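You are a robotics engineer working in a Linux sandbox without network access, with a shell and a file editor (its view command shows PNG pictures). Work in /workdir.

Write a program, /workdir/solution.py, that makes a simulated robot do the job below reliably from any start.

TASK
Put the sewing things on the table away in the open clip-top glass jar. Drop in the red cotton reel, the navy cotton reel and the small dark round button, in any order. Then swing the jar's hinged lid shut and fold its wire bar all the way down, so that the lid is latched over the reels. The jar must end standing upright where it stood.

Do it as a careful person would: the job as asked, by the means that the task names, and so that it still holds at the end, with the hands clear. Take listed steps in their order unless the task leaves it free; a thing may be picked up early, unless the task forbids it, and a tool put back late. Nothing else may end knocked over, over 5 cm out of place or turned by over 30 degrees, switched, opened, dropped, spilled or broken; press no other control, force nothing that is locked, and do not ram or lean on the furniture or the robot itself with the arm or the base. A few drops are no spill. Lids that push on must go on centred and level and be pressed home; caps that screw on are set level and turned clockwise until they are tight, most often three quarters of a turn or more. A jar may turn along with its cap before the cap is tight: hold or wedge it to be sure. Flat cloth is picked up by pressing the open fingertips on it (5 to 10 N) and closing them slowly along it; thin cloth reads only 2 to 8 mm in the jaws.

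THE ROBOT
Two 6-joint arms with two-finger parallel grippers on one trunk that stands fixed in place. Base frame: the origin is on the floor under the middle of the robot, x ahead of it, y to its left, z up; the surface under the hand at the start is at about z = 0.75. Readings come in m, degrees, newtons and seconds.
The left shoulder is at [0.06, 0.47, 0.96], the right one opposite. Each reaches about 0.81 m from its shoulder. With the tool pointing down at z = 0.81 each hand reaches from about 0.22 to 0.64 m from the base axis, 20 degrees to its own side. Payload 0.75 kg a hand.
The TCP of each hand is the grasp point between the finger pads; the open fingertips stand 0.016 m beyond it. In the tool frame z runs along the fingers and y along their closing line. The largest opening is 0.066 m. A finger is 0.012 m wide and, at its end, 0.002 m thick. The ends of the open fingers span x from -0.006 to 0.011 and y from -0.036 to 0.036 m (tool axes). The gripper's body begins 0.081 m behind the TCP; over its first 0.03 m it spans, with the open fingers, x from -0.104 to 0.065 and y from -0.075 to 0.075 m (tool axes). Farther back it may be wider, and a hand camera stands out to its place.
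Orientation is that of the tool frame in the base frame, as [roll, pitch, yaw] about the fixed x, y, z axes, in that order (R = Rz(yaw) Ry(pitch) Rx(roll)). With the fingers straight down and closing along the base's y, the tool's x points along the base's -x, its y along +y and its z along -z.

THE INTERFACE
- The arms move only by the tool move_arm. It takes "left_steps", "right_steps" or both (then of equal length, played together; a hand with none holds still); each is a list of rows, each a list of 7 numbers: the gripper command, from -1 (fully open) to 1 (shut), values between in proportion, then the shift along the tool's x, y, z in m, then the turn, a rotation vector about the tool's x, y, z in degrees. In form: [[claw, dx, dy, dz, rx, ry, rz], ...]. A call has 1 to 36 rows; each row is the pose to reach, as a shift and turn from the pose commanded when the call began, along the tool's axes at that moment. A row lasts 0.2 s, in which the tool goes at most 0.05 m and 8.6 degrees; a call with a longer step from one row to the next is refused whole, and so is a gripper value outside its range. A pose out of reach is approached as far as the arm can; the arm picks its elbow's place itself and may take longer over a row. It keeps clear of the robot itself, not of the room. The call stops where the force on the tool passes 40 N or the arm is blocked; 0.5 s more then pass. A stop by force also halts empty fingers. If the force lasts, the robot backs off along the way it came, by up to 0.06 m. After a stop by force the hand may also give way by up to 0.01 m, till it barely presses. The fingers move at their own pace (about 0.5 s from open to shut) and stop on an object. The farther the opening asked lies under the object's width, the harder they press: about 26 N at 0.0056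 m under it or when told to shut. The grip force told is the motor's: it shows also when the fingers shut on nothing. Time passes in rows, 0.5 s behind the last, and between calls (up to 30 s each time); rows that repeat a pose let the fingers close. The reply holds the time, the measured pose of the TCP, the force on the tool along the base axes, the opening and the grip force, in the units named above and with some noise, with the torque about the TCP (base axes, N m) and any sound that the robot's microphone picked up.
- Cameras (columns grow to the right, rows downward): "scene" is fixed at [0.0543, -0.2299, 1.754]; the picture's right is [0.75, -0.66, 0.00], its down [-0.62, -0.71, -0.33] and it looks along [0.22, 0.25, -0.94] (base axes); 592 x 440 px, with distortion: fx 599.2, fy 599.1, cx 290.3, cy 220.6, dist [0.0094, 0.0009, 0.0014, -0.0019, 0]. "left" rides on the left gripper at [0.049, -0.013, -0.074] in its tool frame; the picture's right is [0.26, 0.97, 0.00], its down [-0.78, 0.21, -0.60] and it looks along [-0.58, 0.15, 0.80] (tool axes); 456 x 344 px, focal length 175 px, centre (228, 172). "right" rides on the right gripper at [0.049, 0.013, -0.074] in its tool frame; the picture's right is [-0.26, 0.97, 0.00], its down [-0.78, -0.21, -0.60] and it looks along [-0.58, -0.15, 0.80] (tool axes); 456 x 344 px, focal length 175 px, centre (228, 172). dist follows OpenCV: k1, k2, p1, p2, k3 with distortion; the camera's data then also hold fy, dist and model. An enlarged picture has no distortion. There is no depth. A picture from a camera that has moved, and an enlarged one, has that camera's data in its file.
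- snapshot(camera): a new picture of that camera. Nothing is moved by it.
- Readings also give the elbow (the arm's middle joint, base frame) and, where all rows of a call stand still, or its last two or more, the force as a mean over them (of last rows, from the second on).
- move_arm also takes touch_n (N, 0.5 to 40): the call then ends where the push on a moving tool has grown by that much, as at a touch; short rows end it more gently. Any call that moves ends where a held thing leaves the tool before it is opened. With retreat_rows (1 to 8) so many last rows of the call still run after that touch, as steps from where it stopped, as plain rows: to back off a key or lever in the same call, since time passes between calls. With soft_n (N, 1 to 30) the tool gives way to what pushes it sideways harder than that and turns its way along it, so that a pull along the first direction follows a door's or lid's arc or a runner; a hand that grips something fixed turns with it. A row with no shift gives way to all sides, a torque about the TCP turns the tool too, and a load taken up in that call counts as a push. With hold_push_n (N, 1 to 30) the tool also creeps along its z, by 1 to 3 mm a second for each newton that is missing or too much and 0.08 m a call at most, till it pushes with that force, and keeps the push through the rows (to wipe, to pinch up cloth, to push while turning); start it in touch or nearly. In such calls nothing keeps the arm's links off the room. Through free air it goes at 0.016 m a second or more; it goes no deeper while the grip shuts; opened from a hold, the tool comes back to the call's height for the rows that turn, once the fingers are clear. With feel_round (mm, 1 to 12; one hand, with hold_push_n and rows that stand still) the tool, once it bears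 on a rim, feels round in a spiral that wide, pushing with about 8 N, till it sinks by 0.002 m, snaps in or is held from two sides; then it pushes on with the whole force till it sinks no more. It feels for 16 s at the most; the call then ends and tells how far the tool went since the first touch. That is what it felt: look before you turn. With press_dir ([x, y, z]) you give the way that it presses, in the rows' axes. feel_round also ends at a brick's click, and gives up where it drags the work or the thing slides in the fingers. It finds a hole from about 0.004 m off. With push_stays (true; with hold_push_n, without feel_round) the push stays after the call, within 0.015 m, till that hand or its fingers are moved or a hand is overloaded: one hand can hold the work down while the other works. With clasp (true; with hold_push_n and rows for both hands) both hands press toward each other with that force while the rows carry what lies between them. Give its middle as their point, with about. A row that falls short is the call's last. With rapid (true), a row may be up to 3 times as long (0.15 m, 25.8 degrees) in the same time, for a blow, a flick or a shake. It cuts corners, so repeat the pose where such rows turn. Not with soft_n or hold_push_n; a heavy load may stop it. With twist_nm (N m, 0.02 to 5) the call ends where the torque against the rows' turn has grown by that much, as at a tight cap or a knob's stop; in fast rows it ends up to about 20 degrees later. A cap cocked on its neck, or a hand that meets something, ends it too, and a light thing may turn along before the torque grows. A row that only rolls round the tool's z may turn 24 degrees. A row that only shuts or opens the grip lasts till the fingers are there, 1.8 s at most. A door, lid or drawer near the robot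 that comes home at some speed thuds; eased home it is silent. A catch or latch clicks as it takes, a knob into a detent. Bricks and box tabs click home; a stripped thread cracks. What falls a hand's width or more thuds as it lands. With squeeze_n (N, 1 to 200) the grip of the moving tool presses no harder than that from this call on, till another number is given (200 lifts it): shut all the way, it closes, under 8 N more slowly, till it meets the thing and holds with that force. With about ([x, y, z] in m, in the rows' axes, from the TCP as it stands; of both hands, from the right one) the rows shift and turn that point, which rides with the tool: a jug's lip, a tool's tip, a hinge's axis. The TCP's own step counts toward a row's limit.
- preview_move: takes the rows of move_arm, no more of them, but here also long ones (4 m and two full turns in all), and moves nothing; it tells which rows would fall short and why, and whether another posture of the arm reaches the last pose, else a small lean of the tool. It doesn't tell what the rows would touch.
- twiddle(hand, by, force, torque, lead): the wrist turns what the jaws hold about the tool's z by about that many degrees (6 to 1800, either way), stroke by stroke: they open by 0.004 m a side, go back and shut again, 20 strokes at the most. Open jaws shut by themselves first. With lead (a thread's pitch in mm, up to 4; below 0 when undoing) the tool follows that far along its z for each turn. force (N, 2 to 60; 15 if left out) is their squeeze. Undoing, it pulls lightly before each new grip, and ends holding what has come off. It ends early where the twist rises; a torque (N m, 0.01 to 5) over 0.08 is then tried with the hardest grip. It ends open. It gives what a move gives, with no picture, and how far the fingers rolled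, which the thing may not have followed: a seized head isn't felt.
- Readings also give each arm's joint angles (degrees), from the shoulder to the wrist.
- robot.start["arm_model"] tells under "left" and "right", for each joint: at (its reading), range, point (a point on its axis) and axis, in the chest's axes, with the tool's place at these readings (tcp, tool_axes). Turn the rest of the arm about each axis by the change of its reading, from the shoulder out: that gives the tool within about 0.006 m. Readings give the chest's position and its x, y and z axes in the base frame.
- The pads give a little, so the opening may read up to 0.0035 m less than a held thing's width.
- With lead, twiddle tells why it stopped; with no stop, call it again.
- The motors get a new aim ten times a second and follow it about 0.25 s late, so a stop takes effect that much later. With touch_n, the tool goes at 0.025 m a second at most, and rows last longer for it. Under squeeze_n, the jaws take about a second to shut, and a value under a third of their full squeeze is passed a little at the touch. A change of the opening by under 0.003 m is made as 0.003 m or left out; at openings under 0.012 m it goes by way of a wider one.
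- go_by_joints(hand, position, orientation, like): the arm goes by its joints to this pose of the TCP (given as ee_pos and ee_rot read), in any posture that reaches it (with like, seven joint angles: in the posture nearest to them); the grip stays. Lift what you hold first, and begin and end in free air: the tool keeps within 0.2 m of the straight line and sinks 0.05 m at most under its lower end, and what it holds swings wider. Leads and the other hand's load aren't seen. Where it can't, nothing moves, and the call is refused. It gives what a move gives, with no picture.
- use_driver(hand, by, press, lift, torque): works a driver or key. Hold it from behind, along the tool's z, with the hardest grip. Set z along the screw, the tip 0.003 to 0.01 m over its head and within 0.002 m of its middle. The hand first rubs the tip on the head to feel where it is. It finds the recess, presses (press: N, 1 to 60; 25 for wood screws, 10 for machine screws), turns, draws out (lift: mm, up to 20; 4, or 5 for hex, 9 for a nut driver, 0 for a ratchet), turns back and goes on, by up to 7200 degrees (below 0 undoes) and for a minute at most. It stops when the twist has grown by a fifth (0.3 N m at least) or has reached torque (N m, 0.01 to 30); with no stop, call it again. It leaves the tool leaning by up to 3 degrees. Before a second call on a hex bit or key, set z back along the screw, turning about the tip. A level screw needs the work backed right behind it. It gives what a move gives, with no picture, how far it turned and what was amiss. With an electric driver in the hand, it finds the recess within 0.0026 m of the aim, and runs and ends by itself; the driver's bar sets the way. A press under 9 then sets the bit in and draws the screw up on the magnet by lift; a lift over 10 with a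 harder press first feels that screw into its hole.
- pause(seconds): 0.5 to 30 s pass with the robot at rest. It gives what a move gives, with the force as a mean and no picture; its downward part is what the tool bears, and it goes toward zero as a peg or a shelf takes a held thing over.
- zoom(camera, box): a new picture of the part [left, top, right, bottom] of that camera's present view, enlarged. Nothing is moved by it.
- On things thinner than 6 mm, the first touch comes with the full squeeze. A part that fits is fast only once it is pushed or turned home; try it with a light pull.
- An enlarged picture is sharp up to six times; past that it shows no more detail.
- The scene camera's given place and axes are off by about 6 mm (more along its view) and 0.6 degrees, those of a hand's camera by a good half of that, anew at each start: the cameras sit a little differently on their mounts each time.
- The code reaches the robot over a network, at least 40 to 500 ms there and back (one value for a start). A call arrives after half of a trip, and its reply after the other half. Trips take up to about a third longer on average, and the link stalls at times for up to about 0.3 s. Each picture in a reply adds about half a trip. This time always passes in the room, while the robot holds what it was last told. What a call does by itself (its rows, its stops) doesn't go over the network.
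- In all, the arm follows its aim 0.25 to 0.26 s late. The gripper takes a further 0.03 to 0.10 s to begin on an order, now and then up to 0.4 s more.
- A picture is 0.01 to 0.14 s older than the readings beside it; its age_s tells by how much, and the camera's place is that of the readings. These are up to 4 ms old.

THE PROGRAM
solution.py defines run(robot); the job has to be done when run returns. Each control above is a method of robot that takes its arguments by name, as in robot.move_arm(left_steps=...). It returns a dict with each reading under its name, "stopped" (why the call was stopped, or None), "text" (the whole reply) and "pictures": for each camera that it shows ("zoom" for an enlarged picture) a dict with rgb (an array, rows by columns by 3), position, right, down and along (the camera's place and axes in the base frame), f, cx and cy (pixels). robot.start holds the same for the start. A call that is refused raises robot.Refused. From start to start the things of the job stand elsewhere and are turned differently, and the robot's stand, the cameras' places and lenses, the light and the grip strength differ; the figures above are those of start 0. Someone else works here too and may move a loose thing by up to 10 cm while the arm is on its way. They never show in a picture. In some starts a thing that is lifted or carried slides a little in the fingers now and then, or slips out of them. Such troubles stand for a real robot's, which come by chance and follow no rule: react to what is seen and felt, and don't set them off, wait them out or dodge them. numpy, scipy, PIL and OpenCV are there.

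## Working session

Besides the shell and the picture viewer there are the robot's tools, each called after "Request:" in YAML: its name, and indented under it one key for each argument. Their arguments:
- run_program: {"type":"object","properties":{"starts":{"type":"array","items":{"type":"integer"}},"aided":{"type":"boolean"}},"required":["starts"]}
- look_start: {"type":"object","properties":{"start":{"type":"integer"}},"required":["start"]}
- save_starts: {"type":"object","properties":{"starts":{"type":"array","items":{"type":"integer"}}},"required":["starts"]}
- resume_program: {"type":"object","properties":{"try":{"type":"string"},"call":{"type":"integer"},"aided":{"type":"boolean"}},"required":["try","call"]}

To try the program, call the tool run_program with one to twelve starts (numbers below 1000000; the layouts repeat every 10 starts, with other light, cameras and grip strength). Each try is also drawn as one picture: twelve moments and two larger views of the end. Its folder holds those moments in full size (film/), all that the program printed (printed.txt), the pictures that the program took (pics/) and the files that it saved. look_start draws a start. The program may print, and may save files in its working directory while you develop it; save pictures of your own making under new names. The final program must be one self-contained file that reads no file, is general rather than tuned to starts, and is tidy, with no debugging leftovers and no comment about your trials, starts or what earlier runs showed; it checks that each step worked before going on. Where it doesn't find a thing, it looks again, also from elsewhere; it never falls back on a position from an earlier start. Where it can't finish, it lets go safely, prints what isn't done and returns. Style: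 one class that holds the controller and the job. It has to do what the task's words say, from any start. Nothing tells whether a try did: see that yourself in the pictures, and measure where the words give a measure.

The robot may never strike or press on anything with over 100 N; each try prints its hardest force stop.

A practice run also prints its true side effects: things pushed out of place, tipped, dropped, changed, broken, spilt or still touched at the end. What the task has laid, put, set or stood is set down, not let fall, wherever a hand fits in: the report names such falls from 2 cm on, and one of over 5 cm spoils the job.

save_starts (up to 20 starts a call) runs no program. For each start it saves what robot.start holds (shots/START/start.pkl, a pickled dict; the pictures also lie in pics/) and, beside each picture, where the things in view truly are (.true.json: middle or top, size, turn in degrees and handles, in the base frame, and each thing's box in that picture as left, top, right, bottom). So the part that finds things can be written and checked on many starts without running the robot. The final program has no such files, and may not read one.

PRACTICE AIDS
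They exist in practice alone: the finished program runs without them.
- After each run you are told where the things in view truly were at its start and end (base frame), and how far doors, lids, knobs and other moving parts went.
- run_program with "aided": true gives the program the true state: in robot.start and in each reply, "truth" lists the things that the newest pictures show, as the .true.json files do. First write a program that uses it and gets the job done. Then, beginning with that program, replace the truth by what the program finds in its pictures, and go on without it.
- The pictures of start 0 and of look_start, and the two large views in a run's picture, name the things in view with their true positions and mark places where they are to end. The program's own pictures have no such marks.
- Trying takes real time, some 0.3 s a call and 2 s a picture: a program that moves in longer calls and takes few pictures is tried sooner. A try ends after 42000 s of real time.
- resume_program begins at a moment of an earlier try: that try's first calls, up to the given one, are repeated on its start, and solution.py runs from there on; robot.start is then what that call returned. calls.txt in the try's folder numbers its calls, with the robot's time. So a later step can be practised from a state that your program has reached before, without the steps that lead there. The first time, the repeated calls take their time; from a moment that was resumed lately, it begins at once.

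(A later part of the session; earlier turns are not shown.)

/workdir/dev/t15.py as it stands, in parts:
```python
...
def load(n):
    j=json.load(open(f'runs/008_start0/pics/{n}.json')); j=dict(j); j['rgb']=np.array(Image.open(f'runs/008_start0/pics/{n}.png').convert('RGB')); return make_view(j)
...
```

Request:
run_program:
  starts: [20130,21241,22352,23463,24574,25685,26796,27807,28918,29029]

```text
start 20130: the program ran to its end; ended at 313 s after 229 calls; force stops 0; side effects: none; picture: runs/036_start20130/film.png
truly, at the start (base frame, m): red cotton reel middle [0.404, 0.036, 0.767], turned 158.0 degrees; empty preserving jar middle [0.277, -0.022, 0.82], turned -139.0 degrees; navy cotton reel middle [0.412, -0.271, 0.767], turned -37.0 degrees; coat button middle [0.356, -0.221, 0.752], turned -113.0 degrees; empty preserving jar lid middle [0.328, -0.082, 0.932], turned to 115.0 degrees (shut 0.0, open 115.0); empty preserving jar clip middle [0.231, 0.032, 0.888], turned to 110.0 degrees (shut 0.0, open 110.0); coffee mill crank middle [0.6, 0.107, 0.944], turned to -0.0 degrees (shut 0.0, open 360.0); sponge middle [0.43, 0.25, 0.766]; hand coffee mill middle [0.6, 0.05, 0.833], turned 0.0 degrees; coffee mill drawer middle [0.6, 0.025, 0.792], turned 0.0 degrees
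truly, at the end (base frame, m): red cotton reel middle [0.276, 0.0, 0.769], turned -180.0 degrees; empty preserving jar middle [0.277, -0.022, 0.82], turned -140.0 degrees; navy cotton reel middle [0.275, -0.036, 0.777], turned -78.0 degrees; empty preserving jar lid middle [0.277, -0.022, 0.899], turned to -0.0 degrees (shut 0.0, open 115.0); empty preserving jar clip middle [0.243, 0.019, 0.858], turned to -0.0 degrees (shut 0.0, open 110.0); sponge middle [0.43, 0.25, 0.766]
truly, parts that move: empty preserving jar lid turns from 0 (shut) to 115 (open) degrees: 115 at the start, -0 to 115 on the way, -0 at the end; empty preserving jar clip turns from 0 (shut) to 110 (open) degrees: 110 at the start, -0 to 110 on the way, -0 at the end; coffee mill crank turns from 0 (shut) to 360 (open) degrees: -0 at the start, -0 to -0 on the way, -0 at the end; nutcracker lever turns from 0 (shut) to 85 (open) degrees: 85 at the start, 85 to 85 on the way, 85 at the end

start 21241: the program ran to its end; ended at 350 s after 240 calls; force stops 0; side effects: none; picture: runs/036_start21241/film.png
truly, at the start (base frame, m): red cotton reel middle [0.451, 0.134, 0.767], turned 7.0 degrees; empty preserving jar middle [0.362, 0.001, 0.82], turned 36.0 degrees; navy cotton reel middle [0.441, -0.121, 0.767], turned -107.0 degrees; coat button middle [0.256, -0.166, 0.752], turned -126.0 degrees; empty preserving jar lid middle [0.316, 0.065, 0.932], turned to 115.0 degrees (shut 0.0, open 115.0); empty preserving jar clip middle [0.404, -0.056, 0.888], turned to 110.0 degrees (shut 0.0, open 110.0); coffee mill crank middle [0.65, 0.157, 0.944], turned to -0.0 degrees (shut 0.0, open 360.0); sponge middle [0.48, 0.3, 0.766]
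truly, at the end (base frame, m): empty preserving jar middle [0.362, 0.001, 0.82], turned 36.0 degrees; empty preserving jar lid middle [0.362, 0.001, 0.899], turned to -0.0 degrees (shut 0.0, open 115.0); empty preserving jar clip middle [0.394, -0.043, 0.858], turned to 0.2 degrees (shut 0.0, open 110.0); sponge middle [0.48, 0.3, 0.766]
truly, parts that move: empty preserving jar lid turns from 0 (shut) to 115 (open) degrees: 115 at the start, -0 to 115 on the way, -0 at the end; empty preserving jar clip turns from 0 (shut) to 110 (open) degrees: 110 at the start, 0.2 to 110 on the way, 0.2 at the end; coffee mill crank turns from 0 (shut) to 360 (open) degrees: -0 at the start, -0 to -0 on the way, -0 at the end; nutcracker lever turns from 0 (shut) to 85 (open) degrees: 85 at the start, 85 to 85 on the way, 85 at the end
Setback: the button isn't where it was seen.
Setback: the button has slipped out of the fingers.

start 22352: the program ran to its end; ended at 400 s after 237 calls; force stops 0; side effects: none; picture: runs/036_start22352/film.png
truly, at the start (base frame, m): red cotton reel middle [0.375, 0.072, 0.767], turned 37.0 degrees; empty preserving jar middle [0.41, -0.04, 0.82], turned 126.0 degrees; navy cotton reel middle [0.233, -0.171, 0.767], turned 139.0 degrees; coat button middle [0.41, -0.166, 0.752], turned 159.0 degrees; empty preserving jar lid middle [0.346, -0.087, 0.932], turned to 115.0 degrees (shut 0.0, open 115.0); empty preserving jar clip middle [0.467, 0.002, 0.888], turned to 110.0 degrees (shut 0.0, open 110.0); coffee mill crank middle [0.6, 0.107, 0.944], turned to -0.0 degrees (shut 0.0, open 360.0); sponge middle [0.43, 0.25, 0.766]; hand coffee mill middle [0.6, 0.05, 0.833], turned 0.0 degrees; coffee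 mill drawer middle [0.6, 0.025, 0.792], turned 0.0 degrees
truly, at the end (base frame, m): red cotton reel middle [0.429, -0.029, 0.769], turned 110.0 degrees; empty preserving jar middle [0.41, -0.04, 0.82], turned 126.0 degrees; navy cotton reel middle [0.391, -0.051, 0.776], turned 77.0 degrees; coat button middle [0.398, -0.016, 0.757], turned 112.0 degrees; empty preserving jar lid middle [0.41, -0.04, 0.899], turned to -0.0 degrees (shut 0.0, open 115.0); empty preserving jar clip middle [0.454, -0.008, 0.858], turned to 0.2 degrees (shut 0.0, open 110.0); sponge middle [0.43, 0.25, 0.766]
truly, parts that move: empty preserving jar lid turns from 0 (shut) to 115 (open) degrees: 115 at the start, -0 to 115 on the way, -0 at the end; empty preserving jar clip turns from 0 (shut) to 110 (open) degrees: 110 at the start, 0.2 to 110 on the way, 0.2 at the end; coffee mill crank turns from 0 (shut) to 360 (open) degrees: -0 at the start, -0 to -0 on the way, -0 at the end; nutcracker lever turns from 0 (shut) to 85 (open) degrees: 85 at the start, 85 to 85 on the way, 85 at the end

start 23463: the program ran to its end; ended at 351 s after 241 calls; force stops 0; side effects: none; picture: runs/036_start23463/film.png
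truly, at the start (base frame, m): red cotton reel middle [0.488, 0.147, 0.767], turned -35.0 degrees; empty preserving jar middle [0.41, -0.008, 0.82], turned 76.0 degrees; navy cotton reel middle [0.586, -0.204, 0.767], turned -148.0 degrees; coat button middle [0.272, -0.028, 0.752], turned 87.0 degrees; empty preserving jar lid middle [0.334, 0.011, 0.932], turned to 115.0 degrees (shut 0.0, open 115.0); empty preserving jar clip middle [0.479, -0.025, 0.888], turned to 110.0 degrees (shut 0.0, open 110.0)
truly, at the end (base frame, m): red cotton reel middle [0.4, -0.027, 0.769], turned 178.0 degrees; empty preserving jar middle [0.409, -0.009, 0.82], turned 78.0 degrees; navy cotton reel middle [0.422, 0.003, 0.772], turned 70.0 degrees; empty preserving jar lid middle [0.409, -0.009, 0.899], turned to -0.0 degrees (shut 0.0, open 115.0); empty preserving jar clip middle [0.462, -0.02, 0.858], turned to 0.2 degrees (shut 0.0, open 110.0); sponge middle [0.53, 0.3, 0.766]
truly, parts that move: empty preserving jar lid turns from 0 (shut) to 115 (open) degrees: 115 at the start, -0 to 115 on the way, -0 at the end; empty preserving jar clip turns from 0 (shut) to 110 (open) degrees: 110 at the start, 0.2 to 110 on the way, 0.2 at the end; coffee mill crank turns from 0 (shut) to 360 (open) degrees: -0 at the start, -0 to -0 on the way, -0 at the end

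start 24574: the program ran to its end; ended at 393 s after 241 calls; force stops 0; side effects: none; picture: runs/036_start24574/film.png
truly, at the start (base frame, m): red cotton reel middle [0.213, 0.151, 0.767], turned 43.0 degrees; empty preserving jar middle [0.374, -0.011, 0.82], turned 54.0 degrees; navy cotton reel middle [0.409, -0.224, 0.767], turned 48.0 degrees; coat button middle [0.242, 0.067, 0.752], turned 150.0 degrees; empty preserving jar lid middle [0.31, 0.035, 0.932], turned to 115.0 degrees (shut 0.0, open 115.0); empty preserving jar clip middle [0.431, -0.052, 0.888], turned to 110.0 degrees (shut 0.0, open 110.0); coffee mill crank middle [0.6, 0.157, 0.944], turned to -0.0 degrees (shut 0.0, open 360.0); sponge middle [0.43, 0.3, 0.766]; hand coffee mill middle [0.6, 0.1, 0.833], turned 0.0 degrees; coffee mill drawer middle [0.6, 0.075, 0.792], turned 0.0 degrees
truly, at the end (base frame, m): red cotton reel middle [0.365, -0.035, 0.769], turned 81.0 degrees; empty preserving jar middle [0.373, -0.011, 0.82], turned 55.0 degrees; navy cotton reel middle [0.379, 0.006, 0.772], turned 82.0 degrees; empty preserving jar lid middle [0.373, -0.011, 0.899], turned to -0.0 degrees (shut 0.0, open 115.0); empty preserving jar clip middle [0.417, -0.042, 0.858], turned to 0.2 degrees (shut 0.0, open 110.0); sponge middle [0.43, 0.3, 0.766]; coffee mill crank middle [0.6, 0.157, 0.944], turned to -0.0 degrees (shut 0.0, open 360.0)
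truly, parts that move: empty preserving jar lid turns from 0 (shut) to 115 (open) degrees: 115 at the start, -0 to 115 on the way, -0 at the end; empty preserving jar clip turns from 0 (shut) to 110 (open) degrees: 110 at the start, 0.2 to 110 on the way, 0.2 at the end; coffee mill crank turns from 0 (shut) to 360 (open) degrees: -0 at the start, -0 to -0 on the way, -0 at the end; nutcracker lever turns from 0 (shut) to 85 (open) degrees: 85 at the start, 85 to 85 on the way, 85 at the end

start 25685: the program ran to its end; ended at 312 s after 231 calls; force stops 0; side effects: none; picture: runs/036_start25685/film.png
truly, at the start (base frame, m): red cotton reel middle [0.295, 0.155, 0.767], turned -57.0 degrees; empty preserving jar middle [0.416, 0.146, 0.82], turned 7.0 degrees; navy cotton reel middle [0.295, -0.146, 0.767], turned -115.0 degrees; coat button middle [0.279, 0.046, 0.752], turned -102.0 degrees; empty preserving jar lid middle [0.406, 0.224, 0.932], turned to 115.0 degrees (shut 0.0, open 115.0); empty preserving jar clip middle [0.425, 0.076, 0.888], turned to 110.0 degrees (shut 0.0, open 110.0); coffee mill crank middle [0.6, 0.157, 0.944], turned to -0.0 degrees (shut 0.0, open 360.0); sponge middle [0.43, 0.3, 0.766]; coffee mill drawer middle [0.6, 0.075, 0.792], turned 0.0 degrees; hand coffee mill middle [0.6, 0.1, 0.833], turned 0.0 degrees
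truly, at the end (base frame, m): red cotton reel middle [0.42, 0.126, 0.775], turned 19.0 degrees; empty preserving jar middle [0.417, 0.148, 0.82], turned 8.0 degrees; navy cotton reel middle [0.398, 0.16, 0.769], turned -26.0 degrees; empty preserving jar lid middle [0.417, 0.148, 0.899], turned to -0.0 degrees (shut 0.0, open 115.0); empty preserving jar clip middle [0.424, 0.094, 0.858], turned to -0.0 degrees (shut 0.0, open 110.0); sponge middle [0.43, 0.3, 0.766]
truly, parts that move: empty preserving jar lid turns from 0 (shut) to 115 (open) degrees: 115 at the start, -0 to 115 on the way, -0 at the end; empty preserving jar clip turns from 0 (shut) to 110 (open) degrees: 110 at the start, -0 to 110 on the way, -0 at the end; coffee mill crank turns from 0 (shut) to 360 (open) degrees: -0 at the start, -0 to -0 on the way, -0 at the end; nutcracker lever turns from 0 (shut) to 85 (open) degrees: 85 at the start, 85 to 85 on the way, 85 at the end

start 26796: the program ran to its end; ended at 415 s after 245 calls; force stops 0; side effects: none; picture: runs/036_start26796/film.png
truly, at the start (base frame, m): red cotton reel middle [0.308, 0.298, 0.767], turned 30.0 degrees; empty preserving jar middle [0.315, 0.174, 0.82], turned 144.0 degrees; navy cotton reel middle [0.314, -0.084, 0.767], turned -171.0 degrees; coat button middle [0.308, 0.051, 0.752], turned 39.0 degrees; empty preserving jar lid middle [0.269, 0.11, 0.932], turned to 115.0 degrees (shut 0.0, open 115.0); empty preserving jar clip middle [0.356, 0.232, 0.888], turned to 110.0 degrees (shut 0.0, open 110.0); sponge middle [0.43, 0.35, 0.766]; coffee mill crank middle [0.6, 0.207, 0.944], turned to -0.0 degrees (shut 0.0, open 360.0); walnut middle [0.578, 0.362, 0.769],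 turned -120.0 degrees; walnut dish middle [0.6, 0.35, 0.768], turned -90.0 degrees; walnut middle [0.6, 0.325, 0.769], turned 0.0 degrees; walnut middle [0.622, 0.363, 0.769], turned 120.0 degrees
truly, at the end (base frame, m): red cotton reel middle [0.327, 0.174, 0.772], turned -30.0 degrees; empty preserving jar middle [0.315, 0.174, 0.82], turned 144.0 degrees; navy cotton reel middle [0.293, 0.177, 0.769], turned -96.0 degrees; coat button middle [0.314, 0.204, 0.757], turned 49.0 degrees; empty preserving jar lid middle [0.315, 0.174, 0.899], turned to -0.0 degrees (shut 0.0, open 115.0); empty preserving jar clip middle [0.346, 0.217, 0.858], turned to -0.0 degrees (shut 0.0, open 110.0); sponge middle [0.43, 0.35, 0.766]; coffee mill crank middle [0.6, 0.207, 0.944], turned to -0.0 degrees (shut 0.0, open 360.0); walnut middle [0.578, 0.362, 0.769], turned -120.0 degrees
truly, parts that move: empty preserving jar lid turns from 0 (shut) to 115 (open) degrees: 115 at the start, -0 to 115 on the way, -0 at the end; empty preserving jar clip turns from 0 (shut) to 110 (open) degrees: 110 at the start, -0 to 110 on the way, -0 at the end; coffee mill crank turns from 0 (shut) to 360 (open) degrees: -0 at the start, -0 to -0 on the way, -0 at the end; nutcracker lever turns from 0 (shut) to 85 (open) degrees: 85 at the start, 85 to 85 on the way, 85 at the end
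Setback: the reel isn't where it was seen.

start 27807: the program ran to its end; ended at 351 s after 268 calls; force stops 0; side effects: none; picture: runs/036_start27807/film.png
truly, at the start (base frame, m): red cotton reel middle [0.31, 0.339, 0.767], turned 39.0 degrees; empty preserving jar middle [0.415, 0.153, 0.82], turned -154.0 degrees; navy cotton reel middle [0.355, -0.216, 0.767], turned 8.0 degrees; coat button middle [0.275, 0.137, 0.752], turned 100.0 degrees; empty preserving jar lid middle [0.449, 0.082, 0.932], turned to 115.0 degrees (shut 0.0, open 115.0); empty preserving jar clip middle [0.384, 0.217, 0.888], turned to 110.0 degrees (shut 0.0, open 110.0); coffee mill crank middle [0.6, 0.207, 0.944], turned to -0.0 degrees (shut 0.0, open 360.0); sponge middle [0.43, 0.35, 0.766]
truly, at the end (base frame, m): red cotton reel middle [0.42, 0.174, 0.769], turned -11.0 degrees; empty preserving jar middle [0.416, 0.152, 0.82], turned -154.0 degrees; navy cotton reel middle [0.424, 0.129, 0.77], turned 176.0 degrees; coat button middle [0.406, 0.123, 0.757], turned -65.0 degrees; empty preserving jar lid middle [0.416, 0.152, 0.899], turned to -0.0 degrees (shut 0.0, open 115.0); empty preserving jar clip middle [0.392, 0.2, 0.858], turned to -0.0 degrees (shut 0.0, open 110.0); sponge middle [0.43, 0.35, 0.766]; coffee mill crank middle [0.6, 0.207, 0.944], turned to -0.0 degrees (shut 0.0, open 360.0); walnut middle [0.578, 0.362, 0.769], turned -120.0 degrees
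truly, parts that move: empty preserving jar lid turns from 0 (shut) to 115 (open) degrees: 115 at the start, -0 to 115 on the way, -0 at the end; empty preserving jar clip turns from 0 (shut) to 110 (open) degrees: 110 at the start, -0 to 110 on the way, -0 at the end; coffee mill crank turns from 0 (shut) to 360 (open) degrees: -0 at the start, -0 to -0 on the way, -0 at the end; nutcracker lever turns from 0 (shut) to 85 (open) degrees: 85 at the start, 85 to 85 on the way, 85 at the end

start 28918: the program ran to its end; ended at 319 s after 239 calls; force stops 0; side effects: none; picture: runs/036_start28918/film.png
truly, at the start (base frame, m): red cotton reel middle [0.351, 0.202, 0.767], turned 69.0 degrees; empty preserving jar middle [0.322, 0.044, 0.82], turned -30.0 degrees; navy cotton reel middle [0.379, -0.145, 0.767], turned -4.0 degrees; coat button middle [0.443, -0.07, 0.752], turned 55.0 degrees; empty preserving jar lid middle [0.361, 0.113, 0.932], turned to 115.0 degrees (shut 0.0, open 115.0); empty preserving jar clip middle [0.287, -0.018, 0.888], turned to 110.0 degrees (shut 0.0, open 110.0); coffee mill crank middle [0.6, 0.157, 0.944], turned to -0.0 degrees (shut 0.0, open 360.0); sponge middle [0.43, 0.3, 0.766]; hand coffee mill middle [0.6, 0.1, 0.833], turned 0.0 degrees; coffee mill drawer middle [0.6, 0.075, 0.792], turned 0.0 degrees
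truly, at the end (base frame, m): red cotton reel middle [0.331, 0.023, 0.769], turned 114.0 degrees; empty preserving jar middle [0.322, 0.044, 0.82], turned -30.0 degrees; navy cotton reel middle [0.335, 0.062, 0.769], turned -33.0 degrees; coat button middle [0.308, 0.041, 0.757], turned 121.0 degrees; empty preserving jar lid middle [0.322, 0.044, 0.899], turned to -0.0 degrees (shut 0.0, open 115.0); empty preserving jar clip middle [0.295, -0.003, 0.858], turned to 0.2 degrees (shut 0.0, open 110.0); sponge middle [0.43, 0.3, 0.766]; coffee mill crank middle [0.6, 0.157, 0.944], turned to -0.0 degrees (shut 0.0, open 360.0); walnut middle [0.578, 0.312, 0.769], turned -120.0 degrees
truly, parts that move: empty preserving jar lid turns from 0 (shut) to 115 (open) degrees: 115 at the start, -0 to 115 on the way, -0 at the end; empty preserving jar clip turns from 0 (shut) to 110 (open) degrees: 110 at the start, 0.2 to 110 on the way, 0.2 at the end; coffee mill crank turns from 0 (shut) to 360 (open) degrees: -0 at the start, -0 to -0 on the way, -0 at the end; nutcracker lever turns from 0 (shut) to 85 (open) degrees: 85 at the start, 85 to 85 on the way, 85 at the end
Setback: the reel isn't where it was seen.

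start 29029: the program ran to its end; ended at 364 s after 252 calls; force stops 0; side effects: none; picture: runs/036_start29029/film.png
truly, at the start (base frame, m): red cotton reel middle [0.328, 0.115, 0.767], turned -136.0 degrees; empty preserving jar middle [0.407, -0.004, 0.82], turned -81.0 degrees; navy cotton reel middle [0.503, -0.084, 0.767], turned -106.0 degrees; coat button middle [0.459, -0.153, 0.752], turned -11.0 degrees; empty preserving jar lid middle [0.485, 0.008, 0.932], turned to 115.0 degrees (shut 0.0, open 115.0); empty preserving jar clip middle [0.337, -0.015, 0.888], turned to 110.0 degrees (shut 0.0, open 110.0); coffee mill crank middle [0.65, 0.157, 0.944], turned to -0.0 degrees (shut 0.0, open 360.0); sponge middle [0.48, 0.3, 0.766]
truly, at the end (base frame, m): red cotton reel middle [0.426, -0.009, 0.775], turned -109.0 degrees; empty preserving jar middle [0.407, -0.004, 0.82], turned -81.0 degrees; navy cotton reel middle [0.404, 0.02, 0.769], turned -82.0 degrees; coat button middle [0.407, -0.005, 0.757], turned 34.0 degrees; empty preserving jar lid middle [0.407, -0.004, 0.899], turned to -0.0 degrees (shut 0.0, open 115.0); empty preserving jar clip middle [0.354, -0.013, 0.858], turned to 0.2 degrees (shut 0.0, open 110.0); sponge middle [0.48, 0.3, 0.766]
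truly, parts that move: empty preserving jar lid turns from 0 (shut) to 115 (open) degrees: 115 at the start, -0 to 115 on the way, -0 at the end; empty preserving jar clip turns from 0 (shut) to 110 (open) degrees: 110 at the start, 0.2 to 110 on the way, 0.2 at the end; coffee mill crank turns from 0 (shut) to 360 (open) degrees: -0 at the start, -0 to -0 on the way, -0 at the end; nutcracker lever turns from 0 (shut) to 85 (open) degrees: 85 at the start, 85 to 85 on the way, 85 at the end
Setback: the reel isn't where it was seen.
```

```bash
cd /workdir; ls runs/036_start21241 runs/036_start21241/pics | head -120; cat dev/mont.py
```

```text
runs/036_start21241:
calls.txt
film
film.png
pics
printed.txt
solution.py

runs/036_start21241/pics:
000_left.json
000_left.png
000_right.json
000_right.png
000_scene.json
000_scene.png
002_left.json
002_left.png
005_right.json
005_right.png
006_zoom.json
006_zoom.png
007_zoom.json
007_zoom.png
008_zoom.json
008_zoom.png
009_zoom.json
009_zoom.png
010_zoom.json
010_zoom.png
011_zoom.json
011_zoom.png
012_zoom.json
012_zoom.png
013_zoom.json
013_zoom.png
014_zoom.json
014_zoom.png
018_left.json
018_left.png
020_left.json
020_left.png
023_left.json
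023_left.png
028_right.json
028_right.png
032_right.json
032_right.png
035_right.json
035_right.png
040_zoom.json
040_zoom.png
041_zoom.json
041_zoom.png
042_zoom.json
042_zoom.png
043_zoom.json
043_zoom.png
044_zoom.json
044_zoom.png
048_right.json
048_right.png
053_right.json
053_right.png
057_right.json
057_right.png
065_zoom.json
065_zoom.png
066_zoom.json
066_zoom.png
067_zoom.json
067_zoom.png
068_zoom.json
068_zoom.png
069_zoom.json
069_zoom.png
075_right.json
075_right.png
082_right.json
082_right.png
087_right.json
087_right.png
105_zoom.json
105_zoom.png
106_zoom.json
106_zoom.png
107_zoom.json
107_zoom.png
108_zoom.json
108_zoom.png
110_zoom.json
110_zoom.png
116_right.json
116_right.png
121_right.json
121_right.png
124_right.json
124_right.png
135_right.json
135_right.png
139_right.json
139_right.png
151_zoom.json
151_zoom.png
152_zoom.json
152_zoom.png
153_zoom.json
153_zoom.png
154_zoom.json
154_zoom.png
155_zoom.json
155_zoom.png
160_left.json
160_left.png
165_left.json
165_left.png
170_left.json
170_left.png
180_left.json
180_left.png
184_left.json
import sys
from PIL import Image, ImageDraw
out=sys.argv[1]; cols=int(sys.argv[2]); fs=sys.argv[3:]
ims=[Image.open(f).convert('RGB') for f in fs]
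w=max(i.width for i in ims); h=max(i.height for i in ims)
W=Image.new('RGB',(w*cols,h*((len(ims)+cols-1)//cols)))
for j,im in enumerate(ims):
    W.paste(im,((j%cols)*w,(j//cols)*h)); ImageDraw.Draw(W).text(((j%cols)*w+3,(j//cols)*h+3),'/'.join(fs[j].split('/')[-3:]),fill=(255,255,255))
if W.width>1500: W=W.resize((1500,int(W.height*1500/W.width)),Image.LANCZOS)
W.save(out)
```

View /workdir/runs/036_start21241/film.png

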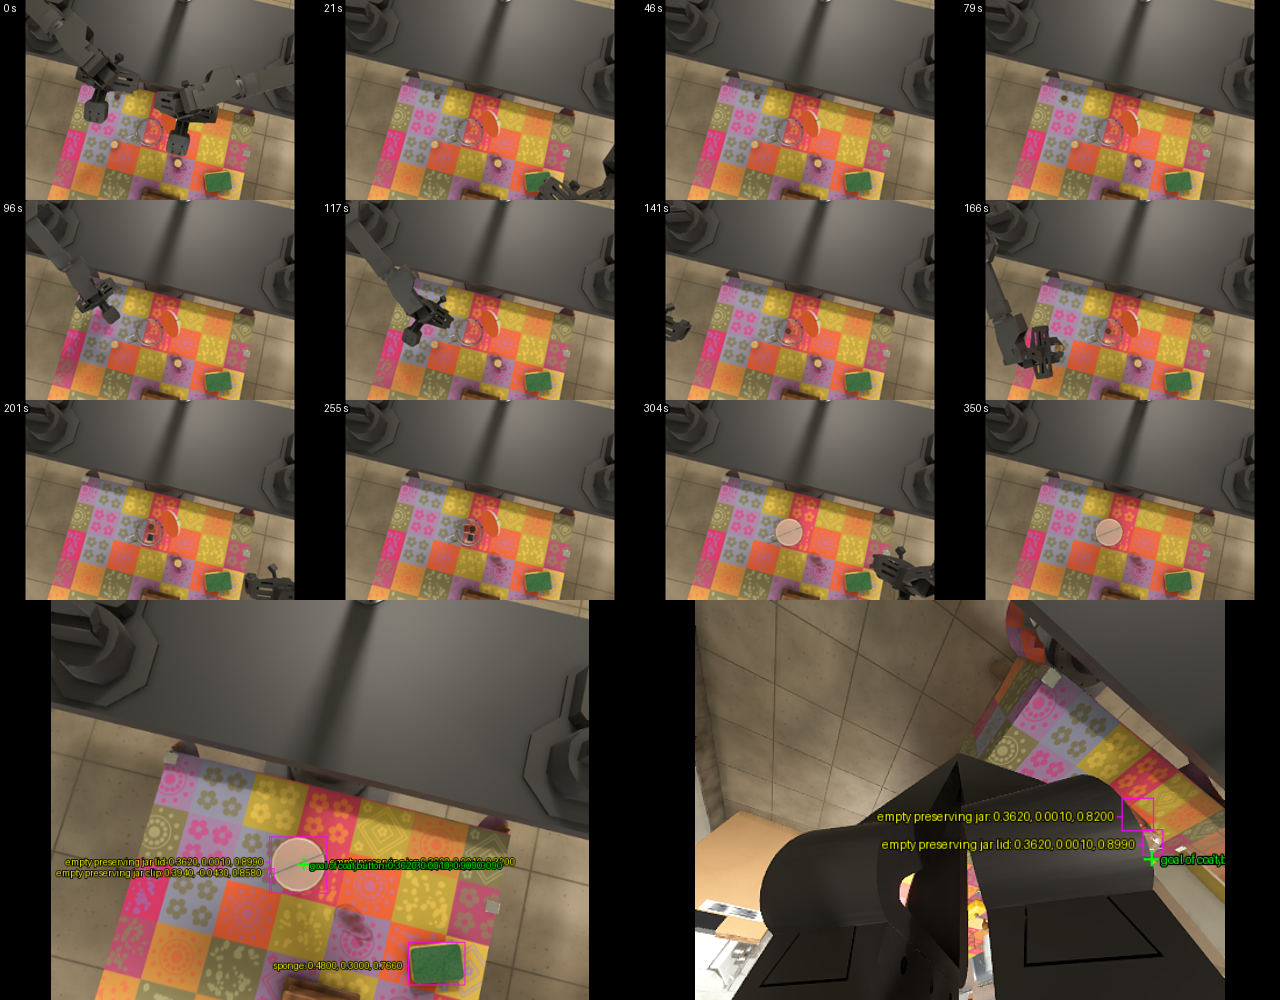

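```bash
cd /workdir && cat > dev/contents.py <<'EOF'
# the enlarged jar pictures of each review, a row per try
import sys, glob, json, re
from PIL import Image, ImageDraw
out, dirs = sys.argv[1], sys.argv[2:]
rows = []
for d in dirs:
    fs = sorted(glob.glob(d + '/pics/*_zoom.png'))
    f = [json.load(open(x[:-4] + '.json')) for x in fs]
    key = 'f' if 'f' in f[0] else 'fx'
    base = f[0][key]
    close = [x for x, j in zip(fs, f) if j[key] > 1.3 * base]
    rows.append(close[-6:])
S = 250
W = Image.new('RGB', (S * 6, S * len(rows)))
for r, row in enumerate(rows):
    for c, x in enumerate(row):
        im = Image.open(x).convert('RGB'); w, h = im.size; k = int(h * .48)
        W.paste(im.crop((w // 2 - k, h // 2 - k, w // 2 + k, h // 2 + k)).resize((S, S), Image.LANCZOS), (c * S, r * S))
        ImageDraw.Draw(W).text((c * S + 3, r * S + 3), re.sub(r'.*start(\d+)/pics/(\d+).*', r'\1 #\2', x), fill=(255, 255, 255))
W.save(out)
EOF
python dev/contents.py tmp/contents036.png runs/036_start20130 runs/036_start21241 runs/036_start23463 runs/036_start24574 runs/036_start25685
```

```text
(no output)
```

View /workdir/tmp/contents036.png

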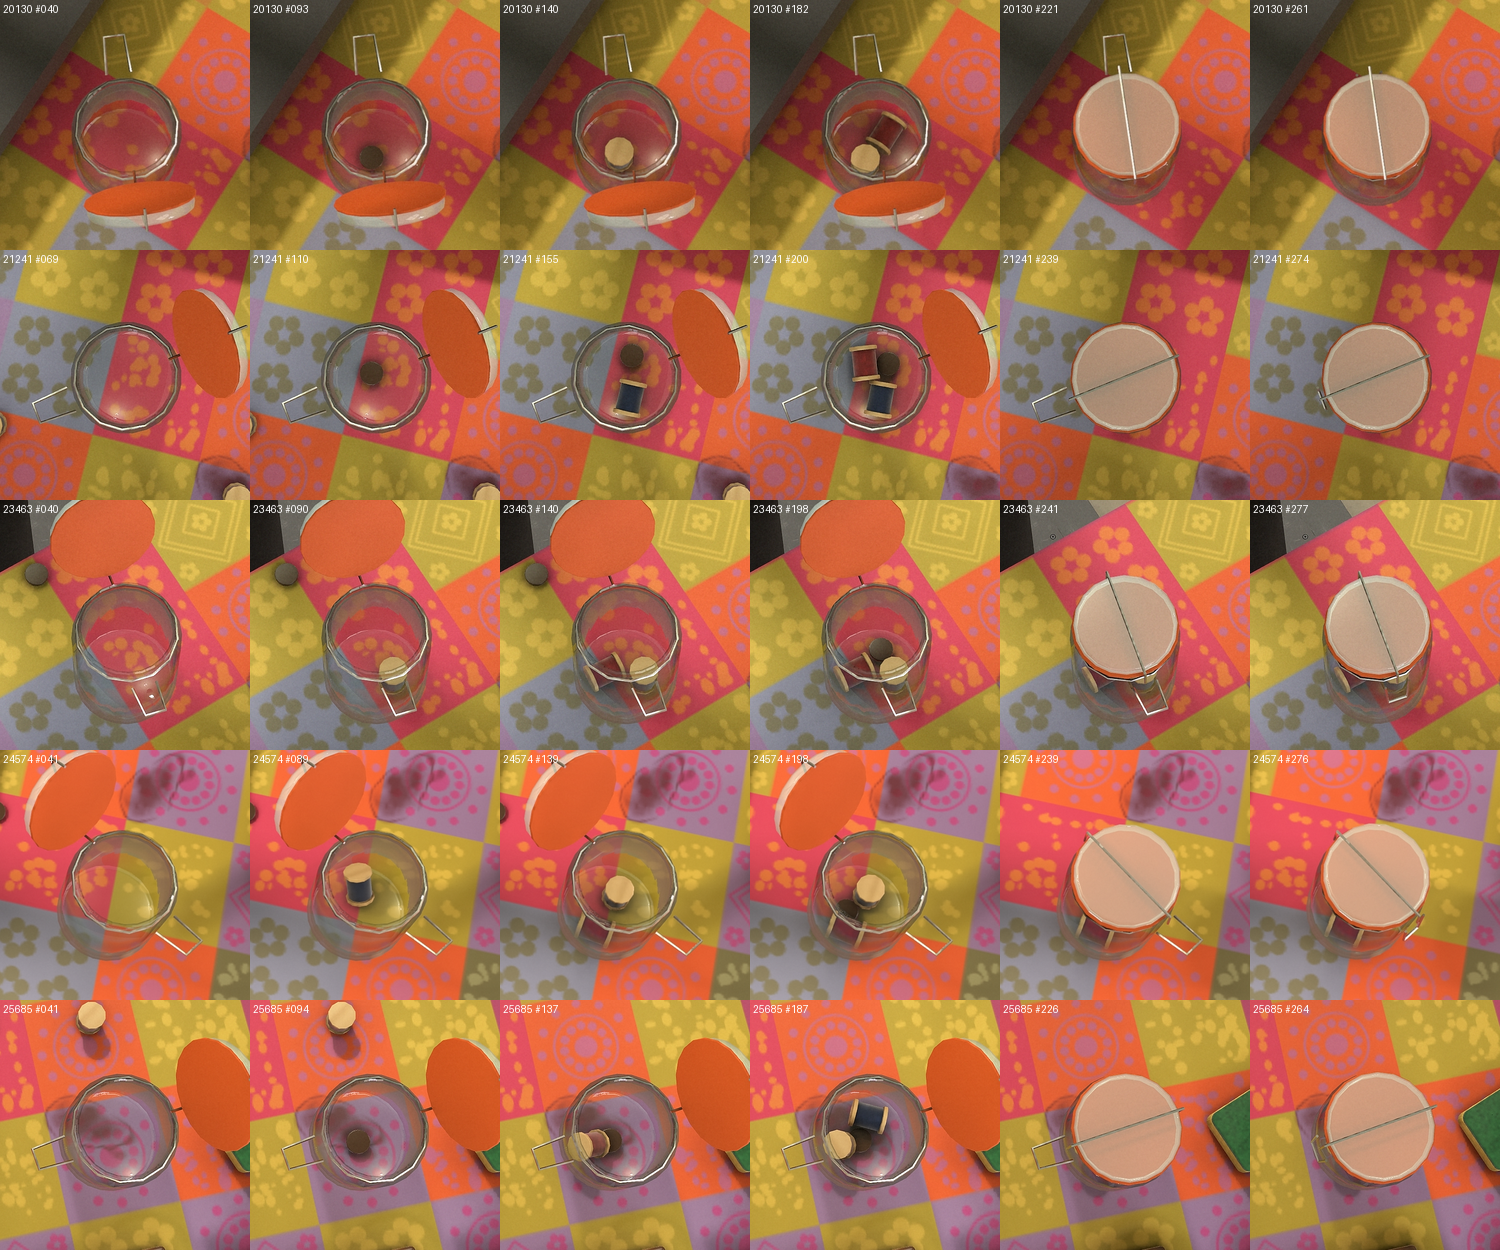

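```bash
cd /workdir && python - <<'EOF'
from PIL import Image
ims=[Image.open(f'runs/036_start24574/pics/{n}_zoom.png').convert('RGB').crop((160,120,430,400)).resize((675,700),Image.LANCZOS) for n in (139,198)]
W=Image.new('RGB',(1350,700)); [W.paste(im,(675*i,0)) for i,im in enumerate(ims)]; W.save('tmp/c24574.png')
EOF
cat runs/036_start*/printed.txt; cmp solution.py runs/036_start24574/solution.py && echo same; grep -n "#" solution.py | cut -c1-170 | head -150
```

```text
Setback: the button isn't where it was seen.
Setback: the button has slipped out of the fingers.
Setback: the reel isn't where it was seen.
Setback: the reel isn't where it was seen.
Setback: the reel isn't where it was seen.
same
23:AREA = np.array([[0.12, -0.50], [0.86, 0.50]])      # corners of the mapped part of the table
25:# The things. The jar's frame has x from its axis toward the wire bar, and z as the base's.
36:# ---------------------------------------------------------------- geometry
84:# ---------------------------------------------------------------- pictures
203:# ---------------------------------------------------------------- finding the jar
317:# ---------------------------------------------------------------- finding the sewing things
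336:# Radius, height, colour of the top, and whether that is paler (1) or darker (-1) than the cloth.
412:# ---------------------------------------------------------------- finding the hand
500:# ---------------------------------------------------------------- the arms
508:TIP = np.array([0.0028, 0.0, 0.016])                # between the fingertips, in the tool's frame
509:EYE = np.array([0.049, 0.0, -0.074])                # about where the hand camera is
512:# In degrees: how far each joint trails its command by friction, and how far by its load.
515:# The likely errors of the joint readings (degrees) and of an arm's place (metres): at first, and their change between looks.
595:# ---------------------------------------------------------------- solids
631:STAND = box([-0.4, -0.8, 0.768], [0.182, 0.8, 0.838])       # the beam that carries both arms
634:# The gripper behind its fingers, in the tool's frame: rail, motor, camera housing with its bracket, hand camera, wrist.
638:# Sections of a finger, from its tip back: z, least and most x, least and most y beyond half the opening.
698:# ---------------------------------------------------------------- finding what else stands on the table
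755:# ---------------------------------------------------------------- the controller and the job
757:SPARE_REACH = 0.024                 # nearer to full stretch, the joints' friction reads as a large force
758:TRAVEL_ROOM = 0.025                 # kept round the hand on its way
759:WORK_ROOM = 0.003                   # the least that is kept round it where it creeps
760:PADDING = 0.002                     # the solids are about so much larger than what they stand for
761:APPROACH = 0.08                     # length of the straight way in to a grasp or a drop
762:MOST_STEPS, MOST_SETBACKS = 40, 5   # in all, and of one kind
763:# The scene picture in four parts, to be enlarged.
777:        self.gap = dict.fromkeys(HANDS, WIDEST)                 # the opening last asked for
778:        self.load = dict.fromkeys(HANDS)                        # the thing held, placed in the tool's frame
779:        self.lead = {hand: np.zeros(6) for hand in HANDS}       # where each joint's command lies within its friction
780:        self.errors = {hand: np.zeros(9) for hand in HANDS}     # of the six joint readings, and of the arm's place
782:        self.mount = {hand: np.zeros(3) for hand in HANDS}      # from a hand camera's given place to its true one
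783:        self.finger_shots = {hand: [] for hand in HANDS}        # views of the open fingers
785:        self.scene_shift = np.zeros(3)                          # from the scene camera's given place to its true one
786:        self.cloth = self.pattern = None                        # the map of the table, and where it is patterned
787:        self.jar = self.jar_view = None                         # the jar's place, and the view it was measured in
789:        self.clicked = False                                    # the latch has been heard to take
790:        self.jar_in_doubt = False                               # a hand's camera has just missed the jar
791:        self.hold_jar = False                                   # the bar needs one hand to bear on the lid
793:        self.misses = []                                        # places where a grasp came to nothing
794:        self.fallen = None                                      # the thing that last left a hand in the air
795:        self.outside = ["reel", "reel", "button"]               # what is still to go into the jar
799:    # ------------------------------------------------------------ moving
911:    # ------------------------------------------------------------ planning
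1151:    # ------------------------------------------------------------ looking
1303:    # ------------------------------------------------------------ the job
```

View /workdir/tmp/c24574.png

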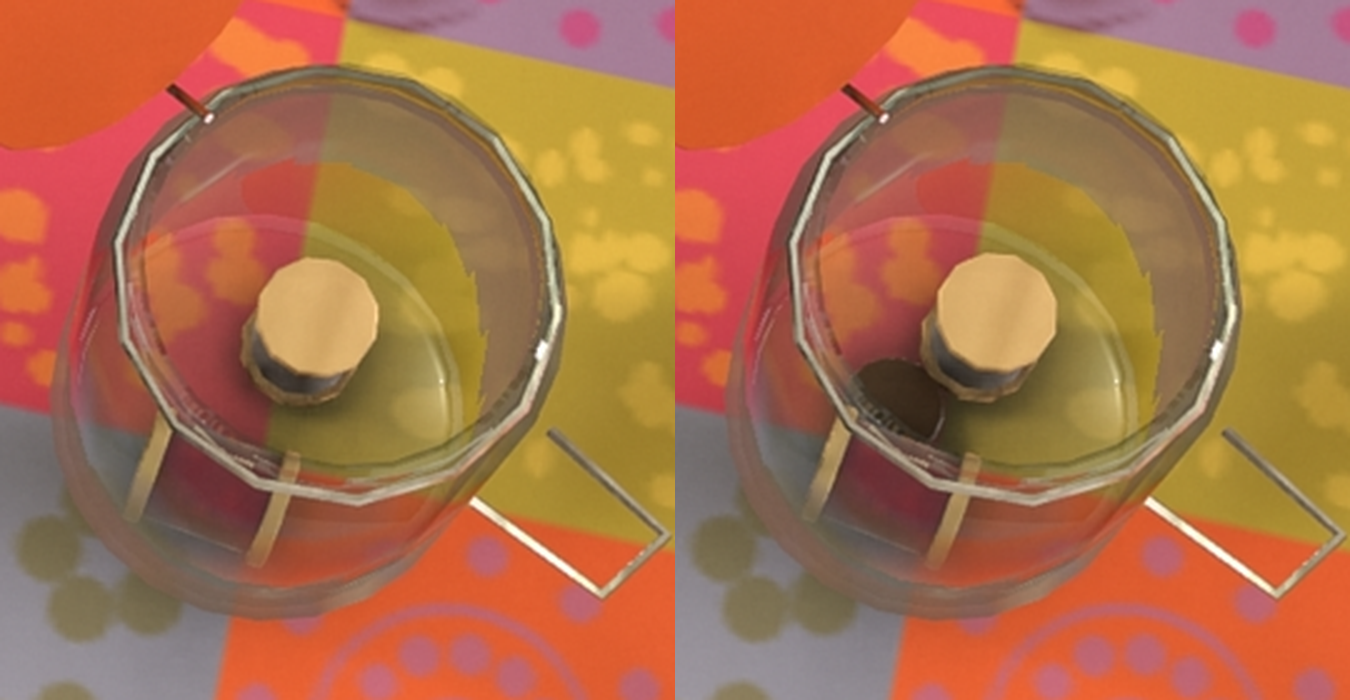

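```bash
cd /workdir; cmp solution.py tmp/solution_v3.py && echo same
```

```text
same
```

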